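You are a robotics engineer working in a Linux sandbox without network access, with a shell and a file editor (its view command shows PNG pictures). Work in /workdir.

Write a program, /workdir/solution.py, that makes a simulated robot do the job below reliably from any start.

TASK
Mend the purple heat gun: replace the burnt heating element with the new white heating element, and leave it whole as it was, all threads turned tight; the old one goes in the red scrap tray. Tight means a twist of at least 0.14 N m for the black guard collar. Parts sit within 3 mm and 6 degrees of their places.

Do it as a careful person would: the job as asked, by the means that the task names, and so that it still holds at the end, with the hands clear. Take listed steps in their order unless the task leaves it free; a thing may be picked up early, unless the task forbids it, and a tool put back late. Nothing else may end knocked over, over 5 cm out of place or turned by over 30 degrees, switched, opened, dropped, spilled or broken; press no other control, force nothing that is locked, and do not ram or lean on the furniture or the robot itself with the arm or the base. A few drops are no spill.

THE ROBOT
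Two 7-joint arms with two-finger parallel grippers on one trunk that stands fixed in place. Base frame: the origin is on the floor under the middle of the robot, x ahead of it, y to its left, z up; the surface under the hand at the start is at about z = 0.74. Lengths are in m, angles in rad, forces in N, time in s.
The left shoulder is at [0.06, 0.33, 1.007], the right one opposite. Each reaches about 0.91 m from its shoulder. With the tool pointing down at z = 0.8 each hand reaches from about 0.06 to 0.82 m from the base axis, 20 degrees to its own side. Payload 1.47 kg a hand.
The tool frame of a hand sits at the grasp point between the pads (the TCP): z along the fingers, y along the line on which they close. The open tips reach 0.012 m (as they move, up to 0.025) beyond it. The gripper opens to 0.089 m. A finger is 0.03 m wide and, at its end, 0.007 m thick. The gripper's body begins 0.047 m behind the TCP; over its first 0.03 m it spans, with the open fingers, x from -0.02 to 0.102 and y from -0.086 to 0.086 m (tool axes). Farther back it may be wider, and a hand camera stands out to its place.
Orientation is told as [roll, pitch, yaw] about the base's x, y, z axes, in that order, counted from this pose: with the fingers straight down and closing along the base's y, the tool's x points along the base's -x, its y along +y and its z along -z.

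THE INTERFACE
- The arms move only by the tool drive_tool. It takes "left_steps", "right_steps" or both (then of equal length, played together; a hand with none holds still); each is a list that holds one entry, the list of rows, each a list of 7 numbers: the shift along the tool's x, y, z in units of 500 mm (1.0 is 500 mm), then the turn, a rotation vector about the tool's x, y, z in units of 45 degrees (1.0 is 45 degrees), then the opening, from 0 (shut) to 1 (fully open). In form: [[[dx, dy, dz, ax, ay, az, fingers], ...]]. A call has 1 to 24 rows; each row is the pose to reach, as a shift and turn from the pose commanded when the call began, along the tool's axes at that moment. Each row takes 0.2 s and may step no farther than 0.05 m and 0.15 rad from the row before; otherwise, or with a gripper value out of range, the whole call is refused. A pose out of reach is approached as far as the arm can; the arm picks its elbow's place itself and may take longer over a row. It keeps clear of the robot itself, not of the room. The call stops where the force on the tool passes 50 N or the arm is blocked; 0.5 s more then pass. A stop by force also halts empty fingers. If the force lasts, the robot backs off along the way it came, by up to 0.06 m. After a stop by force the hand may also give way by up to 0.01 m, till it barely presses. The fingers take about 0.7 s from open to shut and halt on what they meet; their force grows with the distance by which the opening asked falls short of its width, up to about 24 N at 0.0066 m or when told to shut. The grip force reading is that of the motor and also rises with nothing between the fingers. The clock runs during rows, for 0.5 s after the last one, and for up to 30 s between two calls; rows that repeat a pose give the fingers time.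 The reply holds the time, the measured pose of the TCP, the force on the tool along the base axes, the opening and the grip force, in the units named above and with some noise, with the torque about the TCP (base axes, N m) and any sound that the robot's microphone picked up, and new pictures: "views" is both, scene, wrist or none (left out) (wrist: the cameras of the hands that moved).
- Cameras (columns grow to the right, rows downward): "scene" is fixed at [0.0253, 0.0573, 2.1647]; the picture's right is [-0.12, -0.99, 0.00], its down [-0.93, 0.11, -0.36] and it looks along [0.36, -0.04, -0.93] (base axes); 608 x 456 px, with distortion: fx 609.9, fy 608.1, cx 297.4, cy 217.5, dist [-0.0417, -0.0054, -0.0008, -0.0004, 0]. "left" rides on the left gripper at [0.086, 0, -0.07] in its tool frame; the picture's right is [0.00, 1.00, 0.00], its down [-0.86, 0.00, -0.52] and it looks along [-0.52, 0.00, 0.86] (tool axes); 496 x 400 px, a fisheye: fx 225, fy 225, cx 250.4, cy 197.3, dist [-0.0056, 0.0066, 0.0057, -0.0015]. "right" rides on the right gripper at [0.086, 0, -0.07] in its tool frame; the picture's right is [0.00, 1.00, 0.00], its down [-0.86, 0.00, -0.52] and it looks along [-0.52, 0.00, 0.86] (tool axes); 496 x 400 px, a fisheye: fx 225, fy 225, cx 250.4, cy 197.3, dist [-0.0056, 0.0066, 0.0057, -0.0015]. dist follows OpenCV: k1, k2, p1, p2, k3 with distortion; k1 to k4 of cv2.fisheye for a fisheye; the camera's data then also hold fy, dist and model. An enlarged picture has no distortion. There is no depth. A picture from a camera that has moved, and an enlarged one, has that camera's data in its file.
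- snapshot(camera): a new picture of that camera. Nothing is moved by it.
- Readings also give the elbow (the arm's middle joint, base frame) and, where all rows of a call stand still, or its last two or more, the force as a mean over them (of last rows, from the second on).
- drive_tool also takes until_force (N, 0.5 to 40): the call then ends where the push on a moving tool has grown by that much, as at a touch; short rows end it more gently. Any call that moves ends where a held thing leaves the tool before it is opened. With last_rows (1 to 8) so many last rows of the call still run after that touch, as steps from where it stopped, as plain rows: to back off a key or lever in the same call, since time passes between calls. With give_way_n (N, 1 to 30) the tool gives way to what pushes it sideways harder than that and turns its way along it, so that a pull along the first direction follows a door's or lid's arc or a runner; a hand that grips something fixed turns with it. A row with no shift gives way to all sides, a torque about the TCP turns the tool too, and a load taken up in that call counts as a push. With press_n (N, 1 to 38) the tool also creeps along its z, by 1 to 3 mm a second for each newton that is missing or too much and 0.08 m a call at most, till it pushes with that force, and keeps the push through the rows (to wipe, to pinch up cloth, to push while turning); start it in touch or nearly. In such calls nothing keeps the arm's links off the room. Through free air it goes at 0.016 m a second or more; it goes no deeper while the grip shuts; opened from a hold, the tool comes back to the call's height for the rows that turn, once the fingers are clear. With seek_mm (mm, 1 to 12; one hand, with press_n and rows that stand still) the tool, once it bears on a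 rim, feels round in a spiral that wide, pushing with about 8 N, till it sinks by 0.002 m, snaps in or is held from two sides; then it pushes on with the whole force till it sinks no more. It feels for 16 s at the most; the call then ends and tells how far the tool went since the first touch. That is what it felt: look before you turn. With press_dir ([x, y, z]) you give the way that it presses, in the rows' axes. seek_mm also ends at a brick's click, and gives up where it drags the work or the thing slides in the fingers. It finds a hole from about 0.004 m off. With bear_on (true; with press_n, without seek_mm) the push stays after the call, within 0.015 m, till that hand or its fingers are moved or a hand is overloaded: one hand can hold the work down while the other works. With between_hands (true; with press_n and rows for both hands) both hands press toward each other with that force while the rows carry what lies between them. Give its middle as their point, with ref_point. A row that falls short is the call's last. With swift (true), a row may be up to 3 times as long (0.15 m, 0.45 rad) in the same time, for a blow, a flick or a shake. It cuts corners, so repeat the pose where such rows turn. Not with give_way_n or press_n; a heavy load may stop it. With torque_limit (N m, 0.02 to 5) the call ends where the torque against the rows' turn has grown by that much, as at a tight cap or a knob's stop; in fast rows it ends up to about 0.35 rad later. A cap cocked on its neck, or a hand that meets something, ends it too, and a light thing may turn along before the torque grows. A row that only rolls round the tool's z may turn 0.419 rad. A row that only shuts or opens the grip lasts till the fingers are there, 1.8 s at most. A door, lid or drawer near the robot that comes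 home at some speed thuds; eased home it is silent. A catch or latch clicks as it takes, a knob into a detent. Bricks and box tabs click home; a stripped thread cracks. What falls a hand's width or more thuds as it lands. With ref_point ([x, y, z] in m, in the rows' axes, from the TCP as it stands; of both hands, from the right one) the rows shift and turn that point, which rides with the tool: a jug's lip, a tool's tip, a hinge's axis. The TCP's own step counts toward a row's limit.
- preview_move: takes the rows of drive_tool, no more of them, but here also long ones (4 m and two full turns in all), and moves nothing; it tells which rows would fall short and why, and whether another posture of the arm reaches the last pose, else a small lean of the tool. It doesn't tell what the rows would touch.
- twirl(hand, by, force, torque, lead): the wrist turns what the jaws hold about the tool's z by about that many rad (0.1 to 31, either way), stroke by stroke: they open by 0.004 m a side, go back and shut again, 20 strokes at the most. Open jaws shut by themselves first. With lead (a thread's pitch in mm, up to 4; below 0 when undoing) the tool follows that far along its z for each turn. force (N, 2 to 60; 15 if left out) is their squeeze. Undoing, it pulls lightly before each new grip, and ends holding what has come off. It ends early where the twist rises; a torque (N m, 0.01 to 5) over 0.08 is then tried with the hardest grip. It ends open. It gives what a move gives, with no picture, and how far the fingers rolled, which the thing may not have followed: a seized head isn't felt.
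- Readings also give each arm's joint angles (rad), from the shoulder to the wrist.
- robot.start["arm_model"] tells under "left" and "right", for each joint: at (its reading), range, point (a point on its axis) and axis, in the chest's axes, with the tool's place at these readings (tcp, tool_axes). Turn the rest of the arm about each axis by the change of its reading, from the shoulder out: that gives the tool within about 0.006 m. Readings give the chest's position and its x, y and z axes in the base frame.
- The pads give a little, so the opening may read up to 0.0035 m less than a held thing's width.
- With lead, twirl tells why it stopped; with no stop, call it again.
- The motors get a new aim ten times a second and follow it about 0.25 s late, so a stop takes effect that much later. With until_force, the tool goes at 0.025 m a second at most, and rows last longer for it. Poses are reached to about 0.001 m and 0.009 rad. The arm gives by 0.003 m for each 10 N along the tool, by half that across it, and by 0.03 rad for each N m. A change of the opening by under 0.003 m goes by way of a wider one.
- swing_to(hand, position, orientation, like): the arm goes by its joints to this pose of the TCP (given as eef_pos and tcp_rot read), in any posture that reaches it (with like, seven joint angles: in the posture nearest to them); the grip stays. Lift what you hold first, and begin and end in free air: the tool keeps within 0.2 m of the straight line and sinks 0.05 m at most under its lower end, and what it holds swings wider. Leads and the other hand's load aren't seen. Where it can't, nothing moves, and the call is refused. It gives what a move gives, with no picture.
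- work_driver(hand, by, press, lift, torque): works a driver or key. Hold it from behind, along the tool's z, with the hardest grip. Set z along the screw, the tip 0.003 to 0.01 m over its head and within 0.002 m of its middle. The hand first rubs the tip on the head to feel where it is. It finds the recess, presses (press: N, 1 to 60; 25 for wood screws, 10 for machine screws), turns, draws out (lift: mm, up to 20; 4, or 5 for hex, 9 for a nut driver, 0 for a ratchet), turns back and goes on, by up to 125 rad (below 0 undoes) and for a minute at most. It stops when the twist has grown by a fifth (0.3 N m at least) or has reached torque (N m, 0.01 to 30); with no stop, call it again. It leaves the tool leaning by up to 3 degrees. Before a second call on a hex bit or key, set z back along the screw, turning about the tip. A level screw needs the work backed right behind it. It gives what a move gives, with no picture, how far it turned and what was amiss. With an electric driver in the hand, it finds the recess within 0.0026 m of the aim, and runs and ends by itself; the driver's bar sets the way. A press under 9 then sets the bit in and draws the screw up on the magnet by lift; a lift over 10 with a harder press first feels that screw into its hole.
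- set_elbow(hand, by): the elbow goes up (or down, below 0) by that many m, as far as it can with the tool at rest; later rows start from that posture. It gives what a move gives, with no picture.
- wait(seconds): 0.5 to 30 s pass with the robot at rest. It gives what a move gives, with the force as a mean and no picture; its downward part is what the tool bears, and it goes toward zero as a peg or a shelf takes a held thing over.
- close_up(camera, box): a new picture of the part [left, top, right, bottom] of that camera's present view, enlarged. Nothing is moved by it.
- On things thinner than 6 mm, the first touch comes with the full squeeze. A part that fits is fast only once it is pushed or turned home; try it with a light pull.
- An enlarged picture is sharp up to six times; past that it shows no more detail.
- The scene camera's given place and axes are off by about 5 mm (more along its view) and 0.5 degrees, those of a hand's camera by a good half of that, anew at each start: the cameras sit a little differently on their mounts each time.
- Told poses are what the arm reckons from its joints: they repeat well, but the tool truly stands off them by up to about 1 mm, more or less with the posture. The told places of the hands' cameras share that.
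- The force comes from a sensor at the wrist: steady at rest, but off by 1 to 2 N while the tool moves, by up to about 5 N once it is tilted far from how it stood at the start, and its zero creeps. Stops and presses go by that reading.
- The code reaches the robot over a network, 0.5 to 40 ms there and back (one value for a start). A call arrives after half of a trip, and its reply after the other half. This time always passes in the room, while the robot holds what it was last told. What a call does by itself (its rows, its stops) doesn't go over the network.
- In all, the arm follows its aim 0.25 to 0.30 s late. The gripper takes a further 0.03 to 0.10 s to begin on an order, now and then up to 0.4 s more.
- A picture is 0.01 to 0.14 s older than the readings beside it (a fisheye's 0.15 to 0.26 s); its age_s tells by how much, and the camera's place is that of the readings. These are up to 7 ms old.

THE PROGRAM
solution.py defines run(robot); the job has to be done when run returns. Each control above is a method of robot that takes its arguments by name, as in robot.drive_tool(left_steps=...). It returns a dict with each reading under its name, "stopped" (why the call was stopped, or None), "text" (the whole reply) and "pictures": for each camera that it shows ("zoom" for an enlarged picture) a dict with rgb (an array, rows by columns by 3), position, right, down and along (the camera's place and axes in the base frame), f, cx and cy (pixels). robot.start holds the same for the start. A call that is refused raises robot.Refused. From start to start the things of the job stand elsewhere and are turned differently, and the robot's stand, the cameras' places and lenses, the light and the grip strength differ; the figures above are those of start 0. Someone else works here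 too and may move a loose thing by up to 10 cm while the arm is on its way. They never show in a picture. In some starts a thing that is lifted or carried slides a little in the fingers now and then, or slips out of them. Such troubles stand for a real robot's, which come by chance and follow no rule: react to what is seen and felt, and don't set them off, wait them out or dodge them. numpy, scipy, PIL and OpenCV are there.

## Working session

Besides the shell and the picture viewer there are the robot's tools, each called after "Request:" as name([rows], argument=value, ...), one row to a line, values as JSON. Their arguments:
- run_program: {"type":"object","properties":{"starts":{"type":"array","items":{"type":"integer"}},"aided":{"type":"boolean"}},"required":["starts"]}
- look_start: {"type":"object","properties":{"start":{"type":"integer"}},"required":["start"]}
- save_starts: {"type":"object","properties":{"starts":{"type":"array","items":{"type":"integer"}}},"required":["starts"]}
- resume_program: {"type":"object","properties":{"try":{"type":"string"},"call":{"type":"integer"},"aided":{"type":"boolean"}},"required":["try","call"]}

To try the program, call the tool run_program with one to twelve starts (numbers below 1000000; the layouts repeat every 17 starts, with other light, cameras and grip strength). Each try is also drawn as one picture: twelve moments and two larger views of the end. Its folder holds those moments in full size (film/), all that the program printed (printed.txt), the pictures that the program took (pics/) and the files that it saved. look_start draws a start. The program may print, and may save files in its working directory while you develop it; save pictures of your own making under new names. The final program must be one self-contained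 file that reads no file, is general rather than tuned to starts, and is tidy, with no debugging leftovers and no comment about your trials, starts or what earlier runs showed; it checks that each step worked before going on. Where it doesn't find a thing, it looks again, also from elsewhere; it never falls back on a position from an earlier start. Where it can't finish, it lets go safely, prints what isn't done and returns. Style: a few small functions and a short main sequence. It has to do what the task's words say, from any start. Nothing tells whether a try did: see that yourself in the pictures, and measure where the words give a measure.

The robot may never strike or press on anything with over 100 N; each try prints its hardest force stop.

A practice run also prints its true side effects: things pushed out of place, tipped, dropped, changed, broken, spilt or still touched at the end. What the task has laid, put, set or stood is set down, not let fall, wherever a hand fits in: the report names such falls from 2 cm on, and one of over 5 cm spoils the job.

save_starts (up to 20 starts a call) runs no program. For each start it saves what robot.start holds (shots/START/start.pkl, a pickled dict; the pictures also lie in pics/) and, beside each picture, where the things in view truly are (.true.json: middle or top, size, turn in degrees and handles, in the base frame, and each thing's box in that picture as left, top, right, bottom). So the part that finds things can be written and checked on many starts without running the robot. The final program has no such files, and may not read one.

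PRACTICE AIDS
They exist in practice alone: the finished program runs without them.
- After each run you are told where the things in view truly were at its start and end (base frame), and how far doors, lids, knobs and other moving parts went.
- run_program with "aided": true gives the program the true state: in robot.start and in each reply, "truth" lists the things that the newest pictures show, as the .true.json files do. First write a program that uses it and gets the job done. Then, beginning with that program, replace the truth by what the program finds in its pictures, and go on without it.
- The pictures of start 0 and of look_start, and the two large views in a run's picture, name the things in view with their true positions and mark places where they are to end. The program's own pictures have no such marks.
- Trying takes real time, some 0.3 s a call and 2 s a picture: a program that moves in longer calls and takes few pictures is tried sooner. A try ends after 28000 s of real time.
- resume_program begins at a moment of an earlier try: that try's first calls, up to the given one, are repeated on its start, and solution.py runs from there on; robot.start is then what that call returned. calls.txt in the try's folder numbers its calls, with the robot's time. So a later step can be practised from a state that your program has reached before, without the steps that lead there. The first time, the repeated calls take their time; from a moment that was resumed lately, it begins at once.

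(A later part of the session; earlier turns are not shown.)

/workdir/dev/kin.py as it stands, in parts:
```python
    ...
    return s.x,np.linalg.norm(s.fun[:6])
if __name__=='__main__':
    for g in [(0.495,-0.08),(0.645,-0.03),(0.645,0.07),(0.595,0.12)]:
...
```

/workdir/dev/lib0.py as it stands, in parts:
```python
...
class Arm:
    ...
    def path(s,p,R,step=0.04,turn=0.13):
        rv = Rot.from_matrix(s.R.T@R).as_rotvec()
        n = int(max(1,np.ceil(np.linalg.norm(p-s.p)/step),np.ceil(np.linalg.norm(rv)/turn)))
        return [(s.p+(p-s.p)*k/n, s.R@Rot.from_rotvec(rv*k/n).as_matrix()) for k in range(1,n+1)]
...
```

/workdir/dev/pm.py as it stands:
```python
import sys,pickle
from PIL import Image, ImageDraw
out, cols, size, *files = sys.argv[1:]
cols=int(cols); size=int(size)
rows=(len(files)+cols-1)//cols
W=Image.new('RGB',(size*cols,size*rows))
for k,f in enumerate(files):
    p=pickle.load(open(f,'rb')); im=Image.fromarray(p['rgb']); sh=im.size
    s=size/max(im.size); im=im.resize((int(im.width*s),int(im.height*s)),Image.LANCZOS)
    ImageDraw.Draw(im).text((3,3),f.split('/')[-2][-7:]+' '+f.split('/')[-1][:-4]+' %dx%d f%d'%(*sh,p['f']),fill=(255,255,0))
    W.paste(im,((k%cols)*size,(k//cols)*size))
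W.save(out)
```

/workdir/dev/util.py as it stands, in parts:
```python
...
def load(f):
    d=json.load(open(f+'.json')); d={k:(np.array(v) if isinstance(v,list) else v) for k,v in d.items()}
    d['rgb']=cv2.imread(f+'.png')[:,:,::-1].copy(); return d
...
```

Request:
resume_program(try="010_start7", call=365, aided=true)

```text
start 7: the program ran to its end; ended at 607 s after 73 calls; force stops 0; side effects: none; picture: runs/011_start7/film.png
truly, at the start (base frame, m): steel nozzle tube middle [0.595, -0.03, 0.899], turned -90.0 degrees; white heating element middle [0.671, 0.193, 0.753], turned 47.0 degrees; black guard collar middle [0.595, -0.03, 0.87], turned -90.0 degrees; burnt heating element middle [0.595, -0.03, 0.89], turned -90.0 degrees; red scrap tray top [0.585, -0.325, 0.744], turned -90.0 degrees; spares block middle [0.585, 0.18, 0.749], turned -90.0 degrees; purple heat gun middle [0.595, -0.087, 0.81], turned -90.0 degrees
truly, at the end (base frame, m): steel nozzle tube middle [0.595, -0.031, 0.899], turned -81.0 degrees; white heating element middle [0.596, -0.031, 0.89], turned 90.0 degrees; black guard collar middle [0.596, -0.031, 0.87], turned -74.0 degrees; burnt heating element middle [0.588, -0.31, 0.757], turned -180.0 degrees; red scrap tray top [0.585, -0.325, 0.744], turned -90.0 degrees; purple heat gun middle [0.596, -0.087, 0.81], turned -90.0 degrees; spares block middle [0.585, 0.18, 0.749], turned -90.0 degrees; heat gun leaflet middle [0.818, 0.229, 0.873], turned -91.0 degrees; red scrap tray middle [0.585, -0.325, 0.757], turned -90.0 degrees
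   >> 561.0 right ['taken']
open yaw -142.3 Tz 0.01 open 0.065 [('black', -89.0), ('purple', -90.0), ('steel', -81.0)] []
soft yaw -142.3 Tz 0.01 open 0.0517 [('black', -89.0), ('purple', -90.0), ('steel', -81.0)] []
shut yaw -142.3 Tz 0.01 open 0.0517 [('black', -89.0), ('purple', -90.0), ('steel', -81.0)] []
-0.02 yaw -143.2 Tz 0.19 open 0.0517 [('black', -90.0), ('purple', -91.0), ('steel', -82.0)] []
-0.02 yaw -143.9 Tz 0.5 open 0.0517 [('black', -90.0), ('purple', -91.0), ('steel', -82.0)] []
-0.02 yaw -144.8 Tz 0.63 open 0.0517 [('black', -90.0), ('purple', -91.0), ('steel', -82.0)] []
-0.02 yaw -145.9 Tz 0.6 open 0.0517 [('black', -90.0), ('purple', -91.0), ('steel', -82.0)] []
-0.02 yaw -147.0 Tz 0.59 open 0.0521 [('black', -90.0), ('purple', -91.0), ('steel', -82.0)] []
0.02 yaw -147.0 Tz 0.05 open 0.0521 [('black', -90.0), ('purple', -91.0), ('steel', -82.0)] []
0.02 yaw -146.2 Tz -0.13 open 0.0521 [('black', -89.0), ('purple', -90.0), ('steel', -82.0)] []
0.02 yaw -145.1 Tz -0.21 open 0.0521 [('black', -88.0), ('purple', -90.0), ('steel', -81.0)] []
0.02 yaw -144.0 Tz -0.22 open 0.0521 [('black', -87.0), ('purple', -90.0), ('steel', -81.0)] []
0.02 yaw -142.8 Tz -0.2 open 0.0521 [('black', -86.0), ('purple', -90.0), ('steel', -81.0)] []
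0.02 yaw -141.7 Tz -0.2 open 0.0521 [('black', -85.0), ('purple', -90.0), ('steel', -81.0)] []
0.02 yaw -140.4 Tz -0.2 open 0.0521 [('black', -84.0), ('purple', -90.0), ('steel', -81.0)] []
0.02 yaw -139.2 Tz -0.21 open 0.0521 [('black', -83.0), ('purple', -90.0), ('steel', -81.0)] []
0.02 yaw -138.1 Tz -0.16 open 0.0521 [('black', -82.0), ('purple', -90.0), ('steel', -81.0)] []
0.02 yaw -137.2 Tz -0.21 open 0.0521 [('black', -81.0), ('purple', -90.0), ('steel', -81.0)] []
0.02 yaw -136.0 Tz -0.18 open 0.0521 [('black', -80.0), ('purple', -90.0), ('steel', -81.0)] []
0.02 yaw -134.8 Tz -0.18 open 0.0521 [('black', -79.0), ('purple', -90.0), ('steel', -81.0)] []
0.02 yaw -133.4 Tz -0.16 open 0.0517 [('black', -78.0), ('purple', -90.0), ('steel', -81.0)] []
0.02 yaw -132.5 Tz -0.17 open 0.0517 [('black', -77.0), ('purple', -90.0), ('steel', -81.0)] []
0.02 yaw -131.2 Tz -0.15 open 0.0517 [('black', -76.0), ('purple', -90.0), ('steel', -81.0)] []
0.02 yaw -129.9 Tz -0.11 open 0.0517 [('black', -74.0), ('purple', -90.0), ('steel', -81.0)] []
```

```bash
cd /workdir; ls shots/0/pics; python - <<'E'
import pickle,numpy as np
from PIL import Image
W=Image.new('RGB',(330*6,266*6))
for n in range(17):
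    S=pickle.load(open(f'shots/{n}/start.pkl','rb'))
    for j,c in enumerate(('left','right')):
        k=2*n+j; W.paste(Image.fromarray(S['pictures'][c]['rgb']).resize((330,266),Image.LANCZOS),((k%6)*330,(k//6)*266))
W.save('dev/m0.png')
print({k:v for k,v in S['pictures']['left'].items() if k!='rgb'})
print({k:v for k,v in pickle.load(open('runs/009_start7/001_rim.pkl','rb')).items() if k!='rgb'})
E
```

```text
000_left.json
000_left.png
000_left.true.json
000_right.json
000_right.png
000_right.true.json
000_scene.json
000_scene.png
000_scene.true.json
{'position': array([0.2815, 0.1359, 1.2242]), 'right': array([-3.6e-03,  1.0e+00, -8.0e-04]), 'down': array([0.8563, 0.0036, 0.5165]), 'along': array([ 0.5165,  0.0013, -0.8563]), 'f': 225.0, 'cx': 250.4, 'cy': 197.3, 'fy': 225.0, 'dist': array([-0.0056,  0.0066,  0.0057, -0.0015]), 'model': 'fisheye', 'age_s': 0.231}
{'position': array([0.5157, 0.0129, 1.0214]), 'right': array([ 4.783e-01,  8.782e-01, -4.000e-04]), 'down': array([ 0.2138, -0.1161,  0.9699]), 'along': array([ 0.8517, -0.4641, -0.2433]), 'f': 719.9, 'cx': 258.3, 'cy': 711.0, 'age_s': 0.26, 'tag': 'rim', 'side': 'left', 'pos': array([ 0.6127, -0.04  ,  1.0322]), 'rot': array([[-0.62366737,  0.47679064,  0.61944306],
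       [ 0.33828561,  0.87901689, -0.33599429],
       [-0.70469984,  0.        , -0.70950556]]), 'opening': 0.0889, 'truth': [{'name': 'steel nozzle tube', 'centre': [0.595, -0.03, 0.899], 'size': [0.041, 0.041, 0.066], 'yaw': -90.0, 'tilt': 0, 'foot_top_z': [0.866, 0.932]}, {'name': 'white heating element', 'centre': [0.671, 0.193, 0.753], 'size': [0.026, 0.026, 0.061], 'yaw': 47.0, 'tilt': 90, 'foot_top_z': [0.74, 0.766]}, {'name': 'black guard collar', 'centre': [0.595, -0.03, 0.87], 'size': [0.054, 0.054, 0.03], 'yaw': -90.0, 'tilt': 0, 'foot_top_z': [0.855, 0.885]}, {'name': 'burnt heating element', 'centre': [0.595, -0.03, 0.89], 'size': [0.026, 0.026, 0.061], 'yaw': -90.0, 'tilt': 0, 'foot_top_z': [0.859, 0.92]}, {'name': 'red scrap tray', 'top': [0.585, -0.325, 0.744], 'size': [0.14, 0.11], 'yaw': -90.0}, {'name': 'purple heat gun', 'centre': [0.595, -0.087, 0.81], 'size': [0.175, 0.062, 0.12], 'yaw': -90.0, 'tilt': 0, 'foot_top_z': [0.75, 0.87]}, {'name': 'spares block', 'centre': [0.585, 0.18, 0.749], 'size': [0.07, 0.07, 0.018], 'yaw': -90.0, 'tilt': 0, 'foot_top_z': [0.74, 0.758]}, {'name': 'heat gun leaflet', 'centre': [0.818, 0.229, 0.873], 'size': [0.42, 0.193, 0.265], 'yaw': -91.0, 'tilt': 0, 'foot_top_z': [0.74, 1.005]}, {'name': 'red scrap tray', 'centre': [0.585, -0.325, 0.757], 'size': [0.15, 0.12, 0.035], 'yaw': -90.0, 'tilt': 0, 'foot_top_z': [0.74, 0.775]}]}
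```

View /workdir/dev/m0.png

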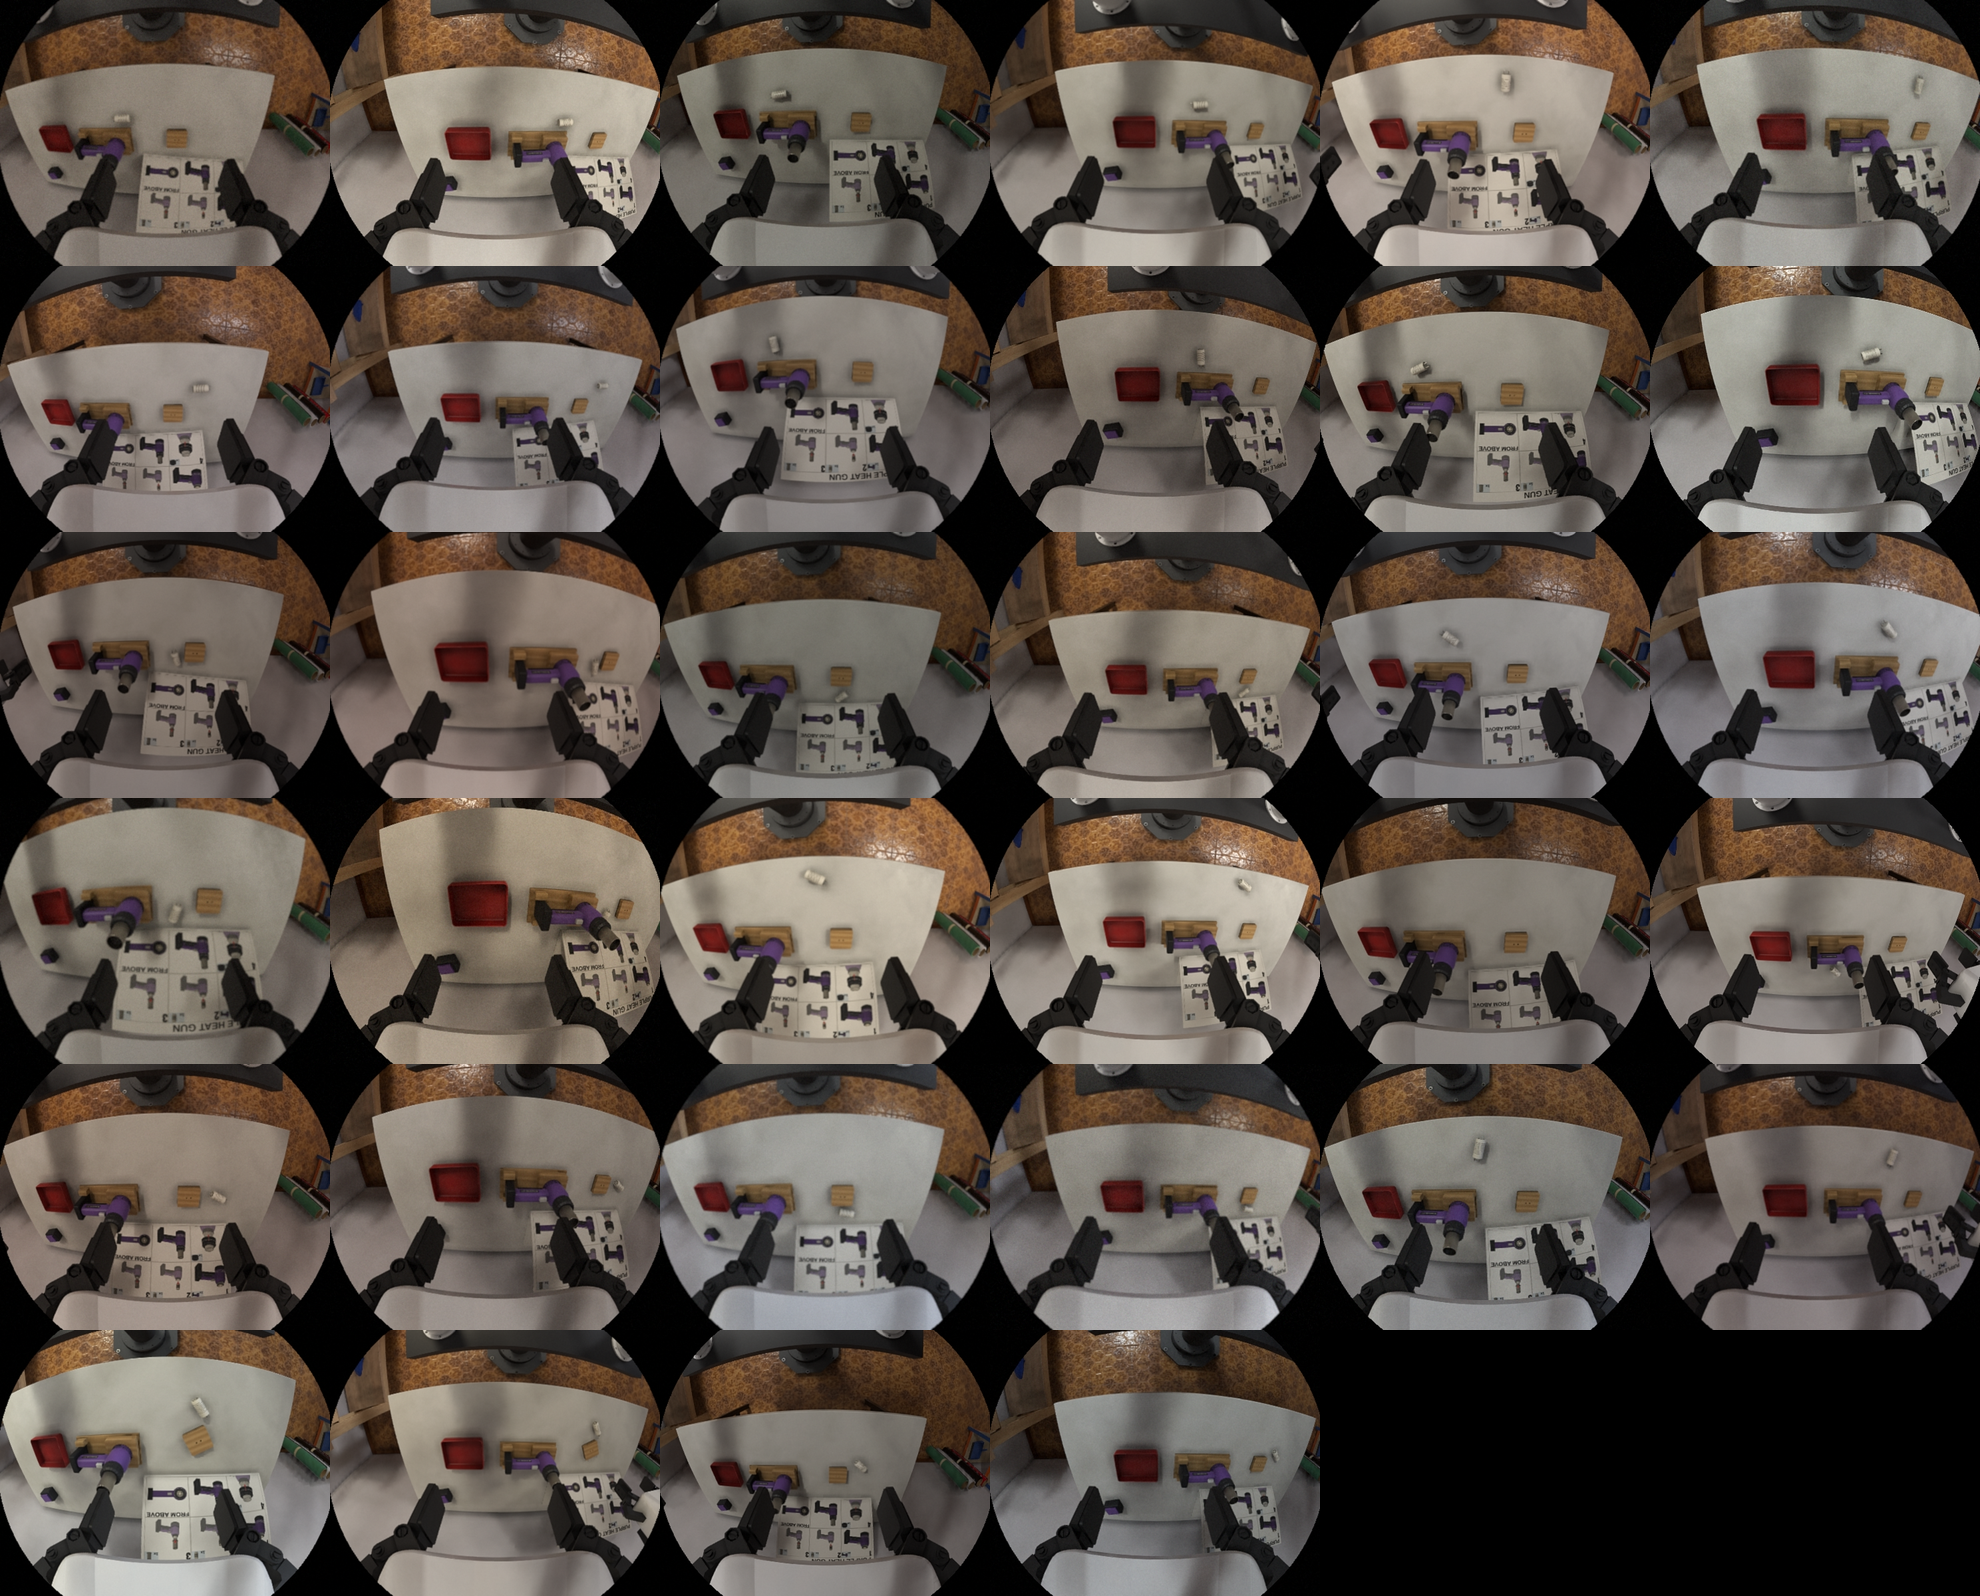

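```bash
cd /workdir; python - <<'E'
import pickle,numpy as np,json,glob
for n in range(17):
    T={}
    for c in ('left','right','scene'):
        j=json.load(open(f'shots/{n}/pics/000_{c}.true.json'))
        for t in (j if isinstance(j,list) else j.get('things',j.get('truth'))):
            if 'centre' in t: T[t['name']]=t
    g=np.array(T['steel nozzle tube']['centre']); e=T['white heating element']; l=T['heat gun leaflet']; b=T['spares block']
    print(n,g,'el',e['centre'],e['yaw'],'leaf',l['centre'][:2],l['yaw'],'block',b['centre'],b['yaw'])
S=pickle.load(open('shots/0/start.pkl','rb'))
for s in ('left','right'): print(S['arm_model'][s]['range'],S['arm_model'][s]['at'])
E
python dev/pm.py dev/m0.png 3 600 runs/009_start7/046_collar_table.pkl runs/009_start7/047_collar_held.pkl runs/009_start7/030_staged.pkl runs/009_start3/028_pins.pkl runs/009_start3/023_lying.pkl runs/009_start3/038_tube_table.pkl
```

```text
Traceback (most recent call last):
  File "<stdin>", line 8, in <module>
KeyError: 'heat gun leaflet'
```

View /workdir/dev/m0.png

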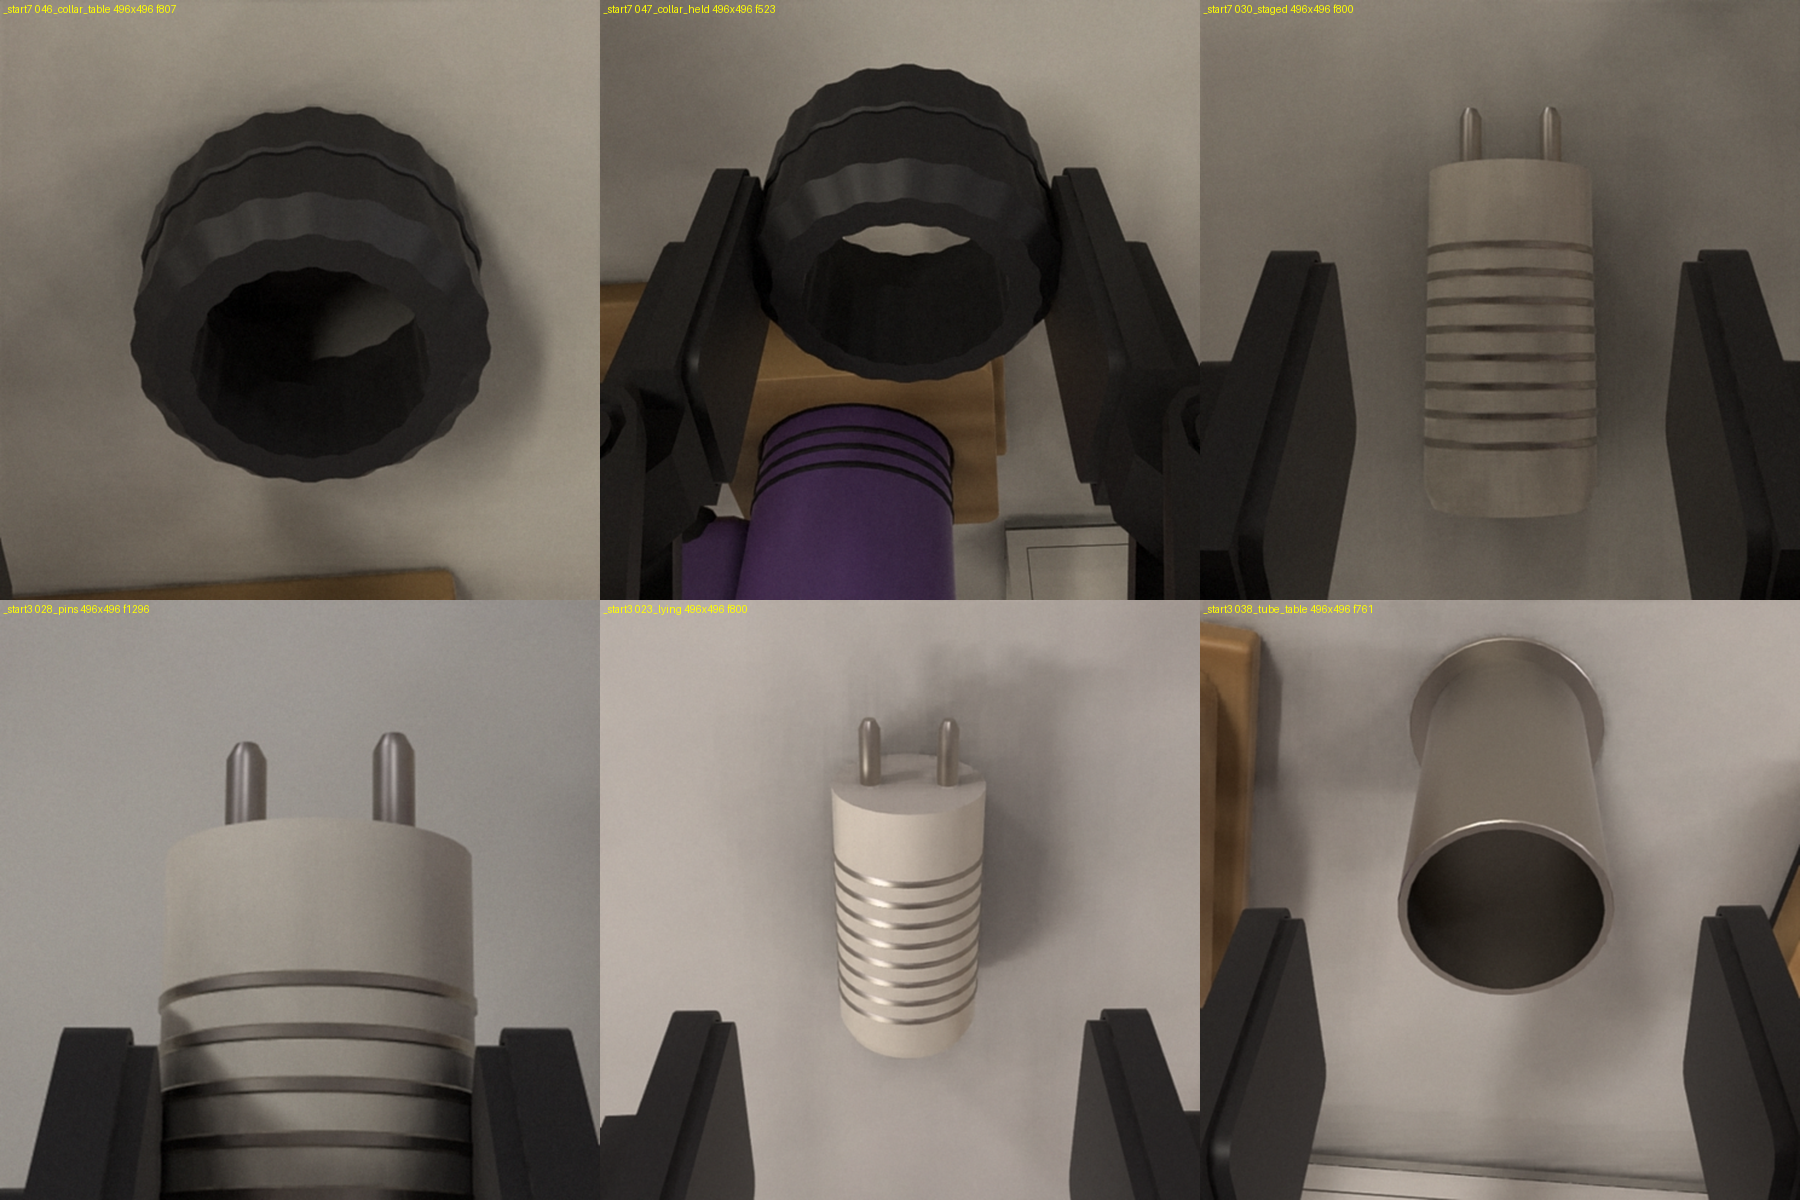

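```bash
cd /workdir; python - <<'E'
import pickle,numpy as np,json,glob
for n in range(17):
    T={}
    for c in ('left','right','scene'):
        j=json.load(open(f'shots/{n}/pics/000_{c}.true.json'))
        for t in (j if isinstance(j,list) else j.get('things',j.get('truth'))):
            if 'centre' in t: T[t['name']]=t
    g=np.array(T['steel nozzle tube']['centre']); e=T['white heating element']; l=T.get('heat gun leaflet',{}); b=T['spares block']
    print(n,g,'el',e['centre'],e['yaw'],'leaf',l.get('centre'),l.get('yaw'),'block',b['centre'],b['yaw'])
S=pickle.load(open('shots/0/start.pkl','rb'))
for s in ('left','right'): print(S['arm_model'][s]['range'],S['arm_model'][s]['at'])
E
cat > dev/vis.py <<'E'
import numpy as np, cv2
from scipy.spatial.transform import Rotation as Rot
UP=np.array([0,0,1.0])
def project(pic, points):
    v = (points - pic['position']) @ pic['axes'].T
    if 'dist' in pic:
        r = np.hypot(v[..., 0], v[..., 1]) + 1e-9
        k = np.arctan2(r, v[..., 2]) / r
    else:
        k = 1 / np.maximum(v[..., 2], 1e-3)
    return pic['f'] * k[..., None] * v[..., :2] + [pic['cx'], pic['cy']]
def sample(image, uv):
    return cv2.remap(image, uv.astype(np.float32), None, cv2.INTER_LINEAR)

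# rows: x, radius, angle from the side that faces the camera (quarter turns), height, lengthwise?, face
def arc(radius, height, start=-2, end=2, n=24, x=0, face=0):
    return [(x, radius, a, height, 0, face) for a in start + (np.arange(n) + 0.5) / n * (end - start)]
def flanks(radius, low, high, n=6, x=0):
    return [(x, radius, a, h, 1, 0) for a in (-1, 1) for h in np.linspace(low, high, n)]
def shape(*parts):
    return np.array(sum(parts, [])) * [1e-3, 1e-3, 1, 1e-3, 1, 1]

def outline(pic, model, centres, frames):
    x, radius, quarter, height, lengthwise, face = model.T
    eye = np.einsum('nji,nj->in', frames, pic['position'] - centres)[..., None]
    angle = np.arctan2(eye[1], eye[0] - x) + quarter * np.where(lengthwise, np.arccos(np.minimum(1, radius / np.hypot(eye[0] - x, eye[1]))), np.pi / 2)
    cos, sin = np.cos(angle), np.sin(angle)
    points = np.stack([x + radius * cos, radius * sin, height + 0 * cos], -1)
    along = np.stack([(lengthwise - 1) * sin, (1 - lengthwise) * cos, lengthwise + 0 * cos], -1)
    a, b = (project(pic, centres[:, None] + p @ frames.transpose(0, 2, 1)) for p in (points, points + 1e-4 * along))
    return a, np.arctan2(*(b - a).T[::-1]).T, face * (eye[2] - height) >= 0

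def edge_field(pic, blur):
    image = cv2.GaussianBlur(pic['rgb'].astype(np.float32), (0, 0), 0.9)
    g = (cv2.Scharr(image, -1, 1, 0) + 1j * cv2.Scharr(image, -1, 0, 1))
    turn, power = (g * g).sum(2), (abs(g) ** 2).sum(2)
    field = cv2.GaussianBlur(np.dstack([turn.real, turn.imag]), (0, 0), blur)
    return -field / (cv2.GaussianBlur(power, (0, 0), 1.3 * blur + 1.5) + NOISE * np.median(power))[..., None]
NOISE=6
def match(pic, field, model, centres, frames):
    uv, slope, seen = outline(pic, model, centres, frames)
    e = sample(field, uv)
    return ((e[..., 0] * np.cos(2 * slope) + e[..., 1] * np.sin(2 * slope)) * seen).sum(1) / seen.sum(1)

def fit(pic, model, centre, frame, span, keep=3, fine=0.7, dbg=False):
    span = np.array(span, float) * ([1e-3] * 3 + [np.pi / 180] * 3)
    pose = lambda q: (centre + q[:, :3] @ frame.T, frame @ Rot.from_euler('XYZ', q[:, 3:]).as_matrix())
    score = lambda field, q: np.concatenate([match(pic, field, model, *pose(part)) for part in np.array_split(q, len(q) // 2000 + 1)])
    step = np.array([0.002] * 3 + [0.2] * 2 + [0.8])
    scale = pic['f'] / np.linalg.norm(centre - pic['position']) / 1000
    grid = np.stack(np.meshgrid(*[np.arange(-(s // d), s // d + 1) * d for s, d in zip(span, step)]), -1).reshape(-1, 6)
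    fields = [edge_field(pic, b) for b in np.geomspace(max(1.2 * scale, fine), fine, 4)]
    grid = grid[np.argsort(-score(fields[0], grid))]
    random, found = np.random.default_rng(0), []
    for _ in range(keep):
        if not len(grid): break
        q, spread = grid[0], np.diag(np.minimum(span, step)) ** 2
        grid = grid[(abs(grid - q) / step).max(1) > 1.5]
        for field in fields:
            for _ in range(4):
                tries = np.clip(random.multivariate_normal(q, spread, 300), -span, span)
                s = score(field, tries); best = tries[np.argsort(-s)[:30]]
                q, spread = best.mean(0), 0.3 * spread + 1.2 * np.cov(best.T)
        found.append((score(field, q[None])[0], q))
    if dbg: print([round(float(s),2) for s,_ in found])
    s, q = max(found, key=lambda f: f[0])
    c, m = pose(q[None])
    return s, c[0], m[0], q
E
cat > dev/tv.py <<'E'
import sys; sys.path.insert(0,'dev')
import pickle,glob,time
from vis import *
np.set_printoptions(suppress=True,precision=2,linewidth=160)
def load(f,cal=None):
    p=pickle.load(open(f,'rb')); p['axes']=np.array([p['right'],p['down'],p['along']])
    if cal is not None:
        d=cal[p['side']]; p['position']=p['position']+p['rot']@d[:3]; p['axes']=Rot.from_rotvec(p['rot']@d[3:]).apply(p['axes'])
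    p['T']={t['name'].split()[0]:t for t in p['truth'] if 'centre' in t}; p['file']=f
    return p
def draw(p,model,c,m,text='',k=1):
    im=cv2.resize(p['rgb'][:,:,::-1],None,fx=k,fy=k,interpolation=cv2.INTER_CUBIC); im=(255*(im/255.)**0.7).astype(np.uint8)
    uv,sl,seen=outline(p,model,c[None],m[None])
    for (u,v),s,o in zip((uv[0]+0.5)*k-0.5,sl[0],seen[0]):
        if o: cv2.line(im,(int(16*(u-2*np.cos(s))),int(16*(v-2*np.sin(s)))),(int(16*(u+2*np.cos(s))),int(16*(v+2*np.sin(s)))),(0,255,0),1,cv2.LINE_AA,4)
    cv2.putText(im,text,(4,14),0,0.45,(0,255,255)); return im
def mont(ims,cols,out='dev/m0.png'):
    h=max(i.shape[0] for i in ims); w=max(i.shape[1] for i in ims); W=np.zeros((h*((len(ims)+cols-1)//cols),w*cols,3),np.uint8)
    for k,i in enumerate(ims): W[k//cols*h:k//cols*h+i.shape[0],k%cols*w:k%cols*w+i.shape[1]]=i
    cv2.imwrite(out,W)
def calib(ps,ms,z=0.932,X0=None):
    A,b=[],[]
    for p,m in zip(ps,ms):
        A.append(np.hstack([np.eye(3),-p['rot'],np.cross(np.eye(3),m-p['position'])@p['rot']])/0.0004); b.append(m/0.0004)
    A.append(np.diag([0,0,1/0.0005]+[1/0.003]*3+[1/0.005]*3)); b.append([0,0,z/0.0005]+[0]*6)
    A,b=np.vstack(A),np.concatenate(b); x=np.linalg.lstsq(A,b,rcond=None)[0]
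    return x,((A@x-b)*0.4)[:-9].reshape(-1,3)
E
cat > dev/t1.py <<'E'
from tv import *
for ri,ro in ((15,16.5),):
  RIM=shape(arc(ri,0,n=48),arc(ro,0,n=32),flanks(ro,-25,-4))
  ims=[]
  for run in ('3','7','11'):
    for side in ('left','right'):
        ps=[p for p in map(load,sorted(glob.glob(f'runs/009_start{run}/*_rim.pkl'))) if p['side']==side]
        ms=[]
        for p in ps:
            g=np.array(p['T']['steel']['centre'])+0.033*UP
            t=time.time(); s,c,m,q=fit(p,RIM,g,np.eye(3),[8,8,8,0,0,0],keep=1); ms.append(c)
            print(run,side,round(s,2),(c-g)*1000,'tool',p['rot'].T@(c-g)*1000,round(time.time()-t,2))
        ims.append(draw(p,RIM,c,m))
        x,res=calib(ps,ms); print('  X',(x[:3]-g)*1000,'d',x[3:6]*1000,'w',np.degrees(x[6:]),'res',abs(res).max(0))
  mont(ims,3)
E
python dev/t1.py
```

```text
0 [ 0.595 -0.08   0.899] el [0.503, -0.054, 0.753] -177.0 leaf None None block [0.585, 0.13, 0.749] -90.0
1 [0.545 0.02  0.899] el [0.429, -0.053, 0.753] -174.0 leaf None None block [0.535, 0.23, 0.749] -90.0
2 [0.545 0.07  0.899] el [0.359, 0.208, 0.753] 89.0 leaf None None block [0.535, 0.28, 0.749] -90.0
3 [0.645 0.07  0.899] el [0.53, 0.375, 0.753] 3.0 leaf None None block [0.635, 0.28, 0.749] -90.0
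4 [ 0.495 -0.08   0.899] el [0.387, -0.164, 0.753] -82.0 leaf [0.688, 0.071, 0.873] -91.0 block [0.485, 0.13, 0.749] -90.0
5 [ 0.545 -0.03   0.899] el [0.438, -0.104, 0.753] 20.0 leaf None None block [0.535, 0.18, 0.749] -90.0
6 [ 0.545 -0.03   0.899] el [0.552, 0.113, 0.753] 106.0 leaf None None block [0.535, 0.18, 0.749] -90.0
7 [ 0.595 -0.03   0.899] el [0.671, 0.193, 0.753] 47.0 leaf None None block [0.585, 0.18, 0.749] -90.0
8 [0.595 0.02  0.899] el [0.449, 0.008, 0.753] 141.0 leaf None None block [0.585, 0.23, 0.749] -90.0
9 [0.495 0.07  0.899] el [0.517, 0.187, 0.753] -107.0 leaf [0.674, 0.233, 0.873] -92.0 block [0.485, 0.28, 0.749] -90.0
10 [0.595 0.07  0.899] el [0.392, 0.207, 0.753] -27.0 leaf None None block [0.585, 0.28, 0.749] -90.0
11 [ 0.595 -0.08   0.899] el [0.727, -0.121, 0.753] -52.0 leaf None None block [0.585, 0.13, 0.749] -90.0
12 [ 0.545 -0.03   0.899] el [0.537, 0.281, 0.753] -28.0 leaf [0.75, 0.126, 0.873] -91.0 block [0.535, 0.18, 0.749] -90.0
13 [ 0.545 -0.03   0.899] el [0.605, 0.202, 0.753] -14.0 leaf None None block [0.535, 0.18, 0.749] -90.0
14 [0.595 0.12  0.899] el [0.423, 0.183, 0.753] -102.0 leaf None None block [0.585, 0.33, 0.749] -90.0
15 [0.545 0.02  0.899] el [0.423, 0.24, 0.753] -55.0 leaf [0.736, 0.284, 0.873] -90.0 block [0.516, 0.239, 0.749] -61.0
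3 left 1.87 [-0.18 -1.56 -3.17] tool [ 1.83 -1.46  2.65] 0.26
3 left 1.71 [ 0.5  -1.52 -3.31] tool [ 1.98 -1.53  2.69] 0.19
3 left 1.71 [ 1.23 -0.95 -3.31] tool [ 2.   -1.46  2.69] 0.2
3 left 1.72 [-1.71 -1.15 -2.46] tool [ 1.79 -1.01  2.46] 0.2
3 left 1.82 [ 0.5  -1.32 -2.65] tool [ 1.32 -0.49  2.65] 0.2
3 left 1.75 [ 1.17  0.79 -2.26] tool [ 1.19 -0.73  2.27] 0.21
  X [-0.28 -0.13 -0.28] d [-1.83  1.12 -2.54] w [-0.06  0.17  0.21] res [0.17 0.3  0.3 ]
3 right 1.71 [ 0.98  0.88 -5.61] tool [3.05 0.32 4.88] 0.21
3 right 1.73 [ 1.31 -0.52 -5.9 ] tool [ 3.26 -0.58  5.08] 0.2
3 right 1.83 [ 0.96 -1.71 -5.25] tool [ 2.46 -0.84  4.97] 0.21
  X [-1.04 -0.45 -0.15] d [-2.05 -0.06 -5.49] w [ 0.   -0.04 -0.  ] res [0.04 0.19 0.35]
7 left 1.77 [-2.07  0.53  3.19] tool [-0.78 -0.52 -3.72] 0.21
7 left 1.67 [-2.22 -0.75  3.19] tool [-0.7  -0.76 -3.82] 0.2
7 left 1.71 [-1.04 -2.14  3.11] tool [-0.73 -1.18 -3.67] 0.2
7 left 1.75 [ 0.68 -2.12  4.27] tool [-0.87 -2.04 -4.27] 0.2
7 left 1.78 [1.43 0.95 4.3 ] tool [-1.18 -1.26 -4.29] 0.2
7 left 1.84 [-0.77  1.26  4.32] tool [-0.94 -1.15 -4.32] 0.21
  X [ 0.02 -0.06 -0.16] d [0.45 0.95 3.96] w [ 0.03  0.24 -0.3 ] res [0.18 0.63 0.21]
7 right 1.62 [-2.54 -3.73  2.41] tool [ 1.14 -2.07 -4.54] 0.21
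7 right 1.66 [-3.6  -1.33  2.38] tool [ 0.87 -1.31 -4.24] 0.2
7 right 1.82 [-3.24  1.29  2.35] tool [ 0.75 -0.76 -4.06] 0.2
7 right 1.64 [ 0.48 -1.2   5.43] tool [-0.49 -1.21 -5.42] 0.2
7 right 1.68 [0.5  0.86 5.29] tool [ 0.8   0.55 -5.3 ] 0.2
7 right 1.85 [2.55 0.88 5.44] tool [ 2.57 -0.76 -5.45] 0.2
  X [ 1.41 -0.33 -0.46] d [-1.53  1.01  5.58] w [-0.03  0.11  0.06] res [0.4  0.22 0.24]
11 left 1.84 [-2.42  0.8  -1.88] tool [ 3.1  -0.47 -0.43] 0.2
11 left 1.74 [-3.43 -0.42 -2.12] tool [ 3.92 -0.4  -0.95] 0.2
11 left 1.78 [-3.42 -1.84 -2.38] tool [ 4.42  0.41 -1.04] 0.2
11 left 1.77 [-2.94  0.92  0.66] tool [ 3.05  0.45 -0.65] 0.21
11 left 1.86 [-2.45 -3.68  0.44] tool [ 4.13  1.59 -0.45] 0.21
11 left 1.97 [ 2.61 -3.31  0.34] tool [ 3.22  2.73 -0.34] 0.21
  X [-0.36 -1.19 -0.39] d [-3.1  -1.11  0.86] w [-0.03 -0.02  0.27] res [0.29 0.28 0.38]
11 right 1.64 [ 1.1  -2.98 -0.76] tool [ 0.86 -3.15  0.2 ] 0.2
11 right 1.74 [-0.78 -3.05 -0.5 ] tool [ 0.91 -3.05 -0.21] 0.2
11 right 1.97 [-2.75 -3.02 -0.61] tool [ 0.83 -4.05  0.05] 0.2
11 right 1.87 [-0.68 -3.88 -0.86] tool [ 0.45 -3.92  0.83] 0.21
11 right 1.84 [-4.95 -0.03 -0.79] tool [-0.01 -4.96  0.78] 0.21
11 right 1.93 [-1.29  4.35 -0.9 ] tool [-1.39 -4.32  0.9 ] 0.2
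  X [-1.    0.28 -0.47] d [ 0.36  3.61 -0.31] w [-0.04 -0.04 -0.19] res [0.29 0.36 0.22]Traceback (most recent call last):
  File "<stdin>", line 8, in <module>
KeyError: 'spares block'
```

```bash
cd /workdir; cat >> dev/tv.py <<'E'
RIM=shape(arc(15,0,n=48),arc(16.5,0,n=32),flanks(16.5,-25,-4))
def cals(RIM=RIM,runs=('3','7','11')):
    C={}
    for run in runs:
        C[run]={}
        for side in ('left','right'):
            ps=[p for p in map(load,sorted(glob.glob(f'runs/009_start{run}/*_rim.pkl'))) if p['side']==side]
            ms=[fit(p,RIM,np.array(p['T']['steel']['centre'])+0.033*UP,np.eye(3),[8,8,8,0,0,0],keep=1)[1] for p in ps]
            C[run][side]=calib(ps,ms)[0][3:]
    return C
try: CAL=pickle.load(open('dev/cal.pkl','rb'))
except OSError: CAL=cals(); pickle.dump(CAL,open('dev/cal.pkl','wb'))
def pics(*tags): return [load(f,CAL[r]) for t in tags for r in CAL for f in sorted(glob.glob(f'runs/009_start{r}/???_{t}.pkl'))]
def nm(p): return p['file'].split('start')[1][:-4]
E
cat > dev/t2.py <<'E'
from tv import *
TUBE=shape(arc(15,33,n=48),arc(16.5,33,n=32),flanks(16.5,-25,28),arc(20.5,-31,-1,1,12))
COLLAR=shape(arc(26,-15,-0.9,0.9,20),arc(26.5,-3,-0.9,0.9,12),arc(26,9,-0.9,0.9,12),arc(23.5,15,n=32),arc(17.5,15,n=32))
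ims=[]
for p in pics('tube_table','tube_held')[:8:2]:
    c0=np.array(p['T']['steel']['centre']); s,c,m,q=fit(p,TUBE,c0,np.eye(3),[4,4,4,5,5,0],keep=1); print(nm(p),round(s,2),(c-c0)*1000,np.degrees(q[3:])); ims.append(draw(p,TUBE,c,m,nm(p)))
for p in pics('collar_table','collar_held')[:8:2]:
    c0=np.array(p['T']['black']['centre']); ims.append(draw(p,COLLAR,c0,np.eye(3),nm(p)))
mont(ims,4)
E
python dev/t2.py
```

```text
3/037_tube_table 0.19 [-0.03 -0.04 -0.07] [ 0.09 -0.18  0.  ]
7/041_tube_table 1.79 [ 1.54 -0.26 -0.84] [0.05 0.1  0.  ]
3/015_tube_held 1.72 [ 0.44  0.45 -0.02] [ 0.08 -0.08  0.  ]
3/041_tube_held 1.66 [ 0.24  0.08 -0.03] [-0.2  0.1  0. ]
```

View /workdir/dev/m0.png

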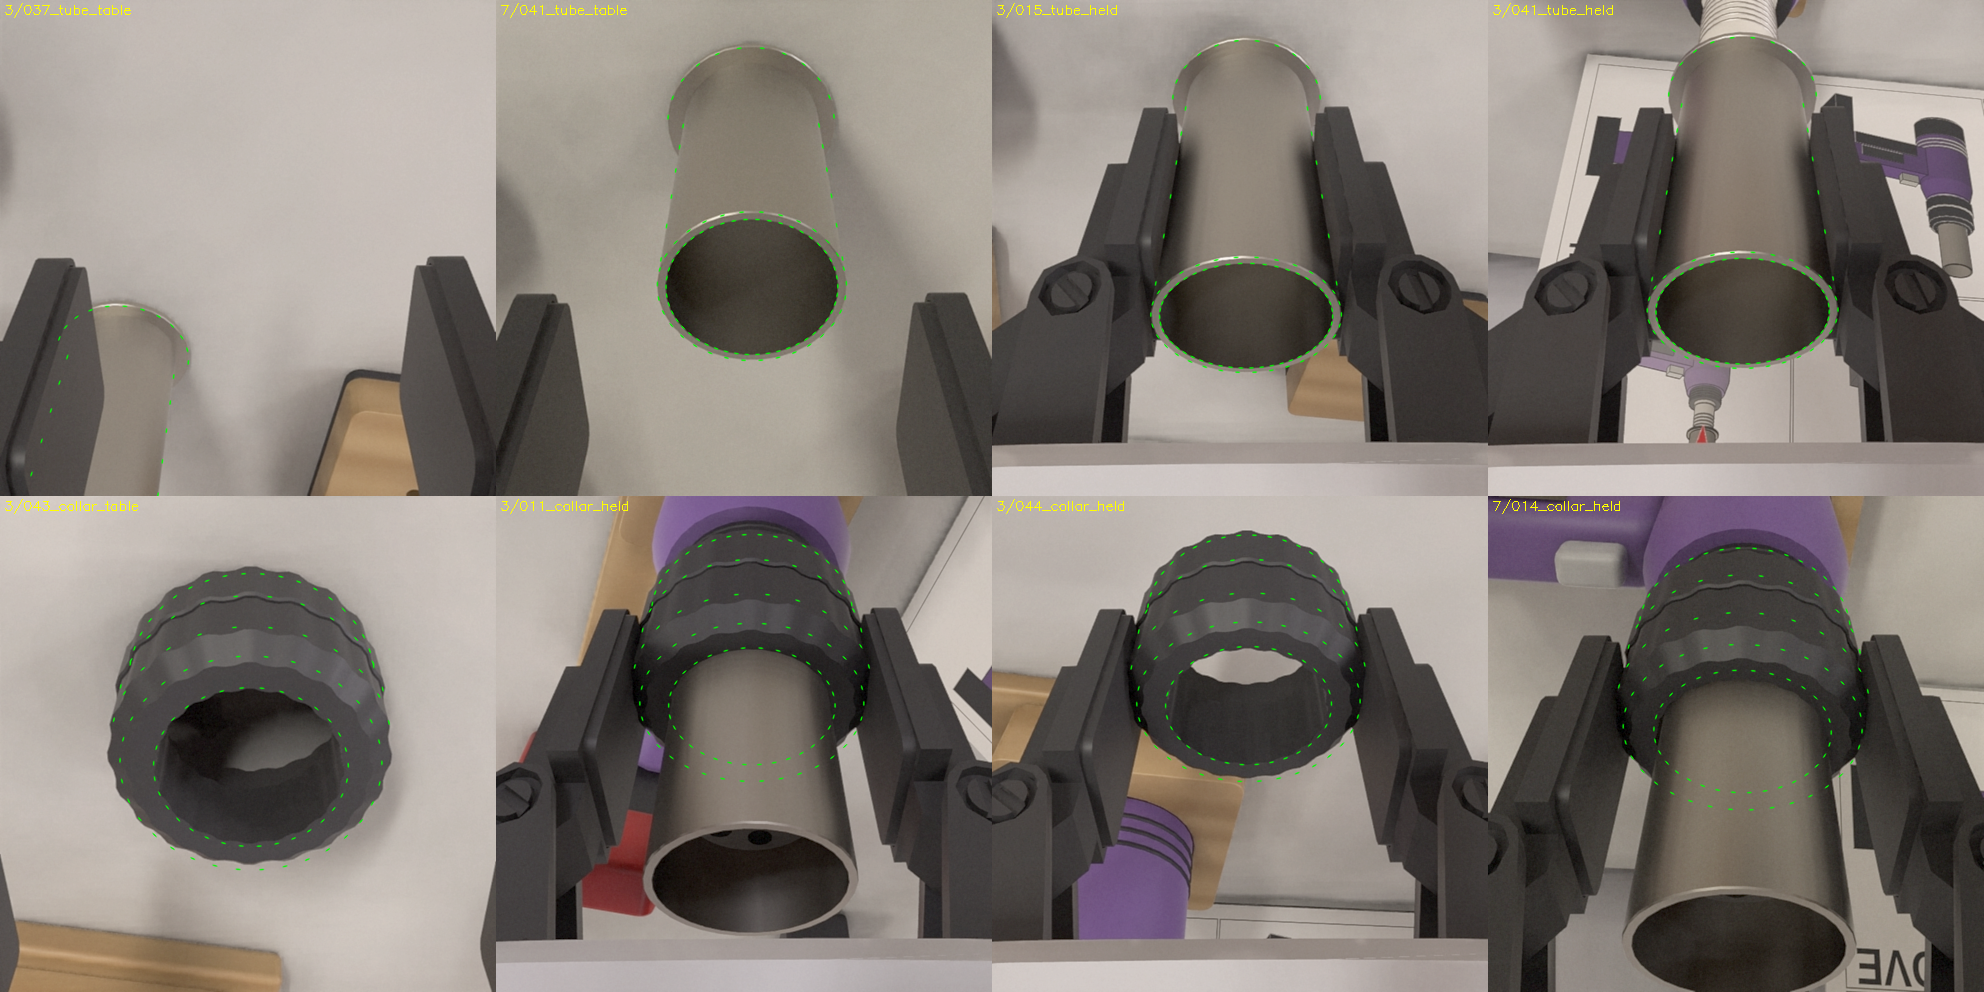

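```bash
cd /workdir; cat > dev/t3.py <<'E'
from tv import *
from scipy.optimize import minimize
def tune(ps,build,x0,pose0,span,fine,rounds=3,prior=0.5):
    x=np.array(x0,float); F=[[edge_field(p,b) for p in ps] for b in (fine*2.5,fine)]
    poses=[pose0(p) for p in ps]
    for r in range(rounds):
        if r or not prior:
            out=[fit(p,build(x),*pose0(p),span(p),keep=2,fine=fine) for p in ps]; poses=[o[1:3] for o in out]
            if prior:
                d=np.mean([o[3][2] for o in out]); poses=[(c-m[:,2]*d,m) for c,m in poses]
        for f in F[bool(r):]:
            cost=lambda x:-np.mean([match(p,e,build(x),c[None],m[None])[0] for p,e,(c,m) in zip(ps,f,poses)])+1e-3*np.sum((x-x0)**2)
            x=minimize(cost,x,method='Powell',bounds=[(a-1.2,a+1.2) for a in x],options=dict(maxiter=3,xtol=0.02)).x
        print(r,x,-cost(x))
    ims=[]
    for p in ps:
        s,c,m,q=fit(p,build(x),*pose0(p),span(p),keep=2,fine=fine); print(nm(p),round(s,2),'tool',p['rot'].T@(c-pose0(p)[0])*1000,np.degrees(q[3:])); ims.append(draw(p,build(x),c,m,nm(p)))
    return ims
if __name__=='__main__':
    B=lambda x:shape(arc(x[0],-15,-0.9,0.9,24),arc(x[1],x[2],-0.8,0.8,16),arc(x[3],x[4],-0.8,0.8,12),arc(x[5],15,n=48),arc(x[6],15,n=40),arc(x[6],x[7],1.6,2.4,12))
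    ps=[p for p in pics('collar_table','collar_held') if not (p['pos'][2]>0.89 and p['pos'][2]<0.92)]
    ims=tune(ps,B,[26.3,26.5,-3,26,10,22.5,17.3,-2],lambda p:(np.array(p['T']['black']['centre']),np.eye(3)),lambda p:[3,3,3,5,5,0] if 'held' in p['tag'] else [3,3,3,0,0,0],1.8)
    mont(ims[:8],4)
E
python dev/t3.py
```

```text
0 [26.69 25.66 -2.93 26.08 11.14 22.2  16.96 -1.72] 0.5788184713972356
1 [26.75 25.53 -3.48 25.9  10.83 22.04 16.94 -1.95] 0.9605029422367559
2 [26.77 25.53 -3.49 25.82 10.84 21.97 16.9  -2.01] 0.9649935108234345
3/043_collar_table 1.0 tool [ 0.57 -0.27 -0.53] [0. 0. 0.]
7/046_collar_table 0.89 tool [-1.19  0.43  0.07] [0. 0. 0.]
3/012_collar_held 1.06 tool [-0.11 -0.52 -0.85] [-0.25  0.92  0.  ]
3/044_collar_held 1.05 tool [ 0.37 -0.33 -0.44] [0.13 0.35 0.  ]
3/045_collar_held 0.9 tool [-0.04 -0.15  0.01] [-0.17 -0.12  0.  ]
7/015_collar_held 0.96 tool [-1.35 -0.22 -0.35] [ 0.74 -0.15  0.  ]
7/047_collar_held 0.97 tool [-2.21 -0.11  0.37] [0.12 0.39 0.  ]
7/048_collar_held 0.99 tool [-2.3   0.46  0.48] [-0.28  0.54  0.  ]
11/015_collar_held 1.03 tool [ 0.76  0.39 -0.59] [0.07 0.11 0.  ]
```

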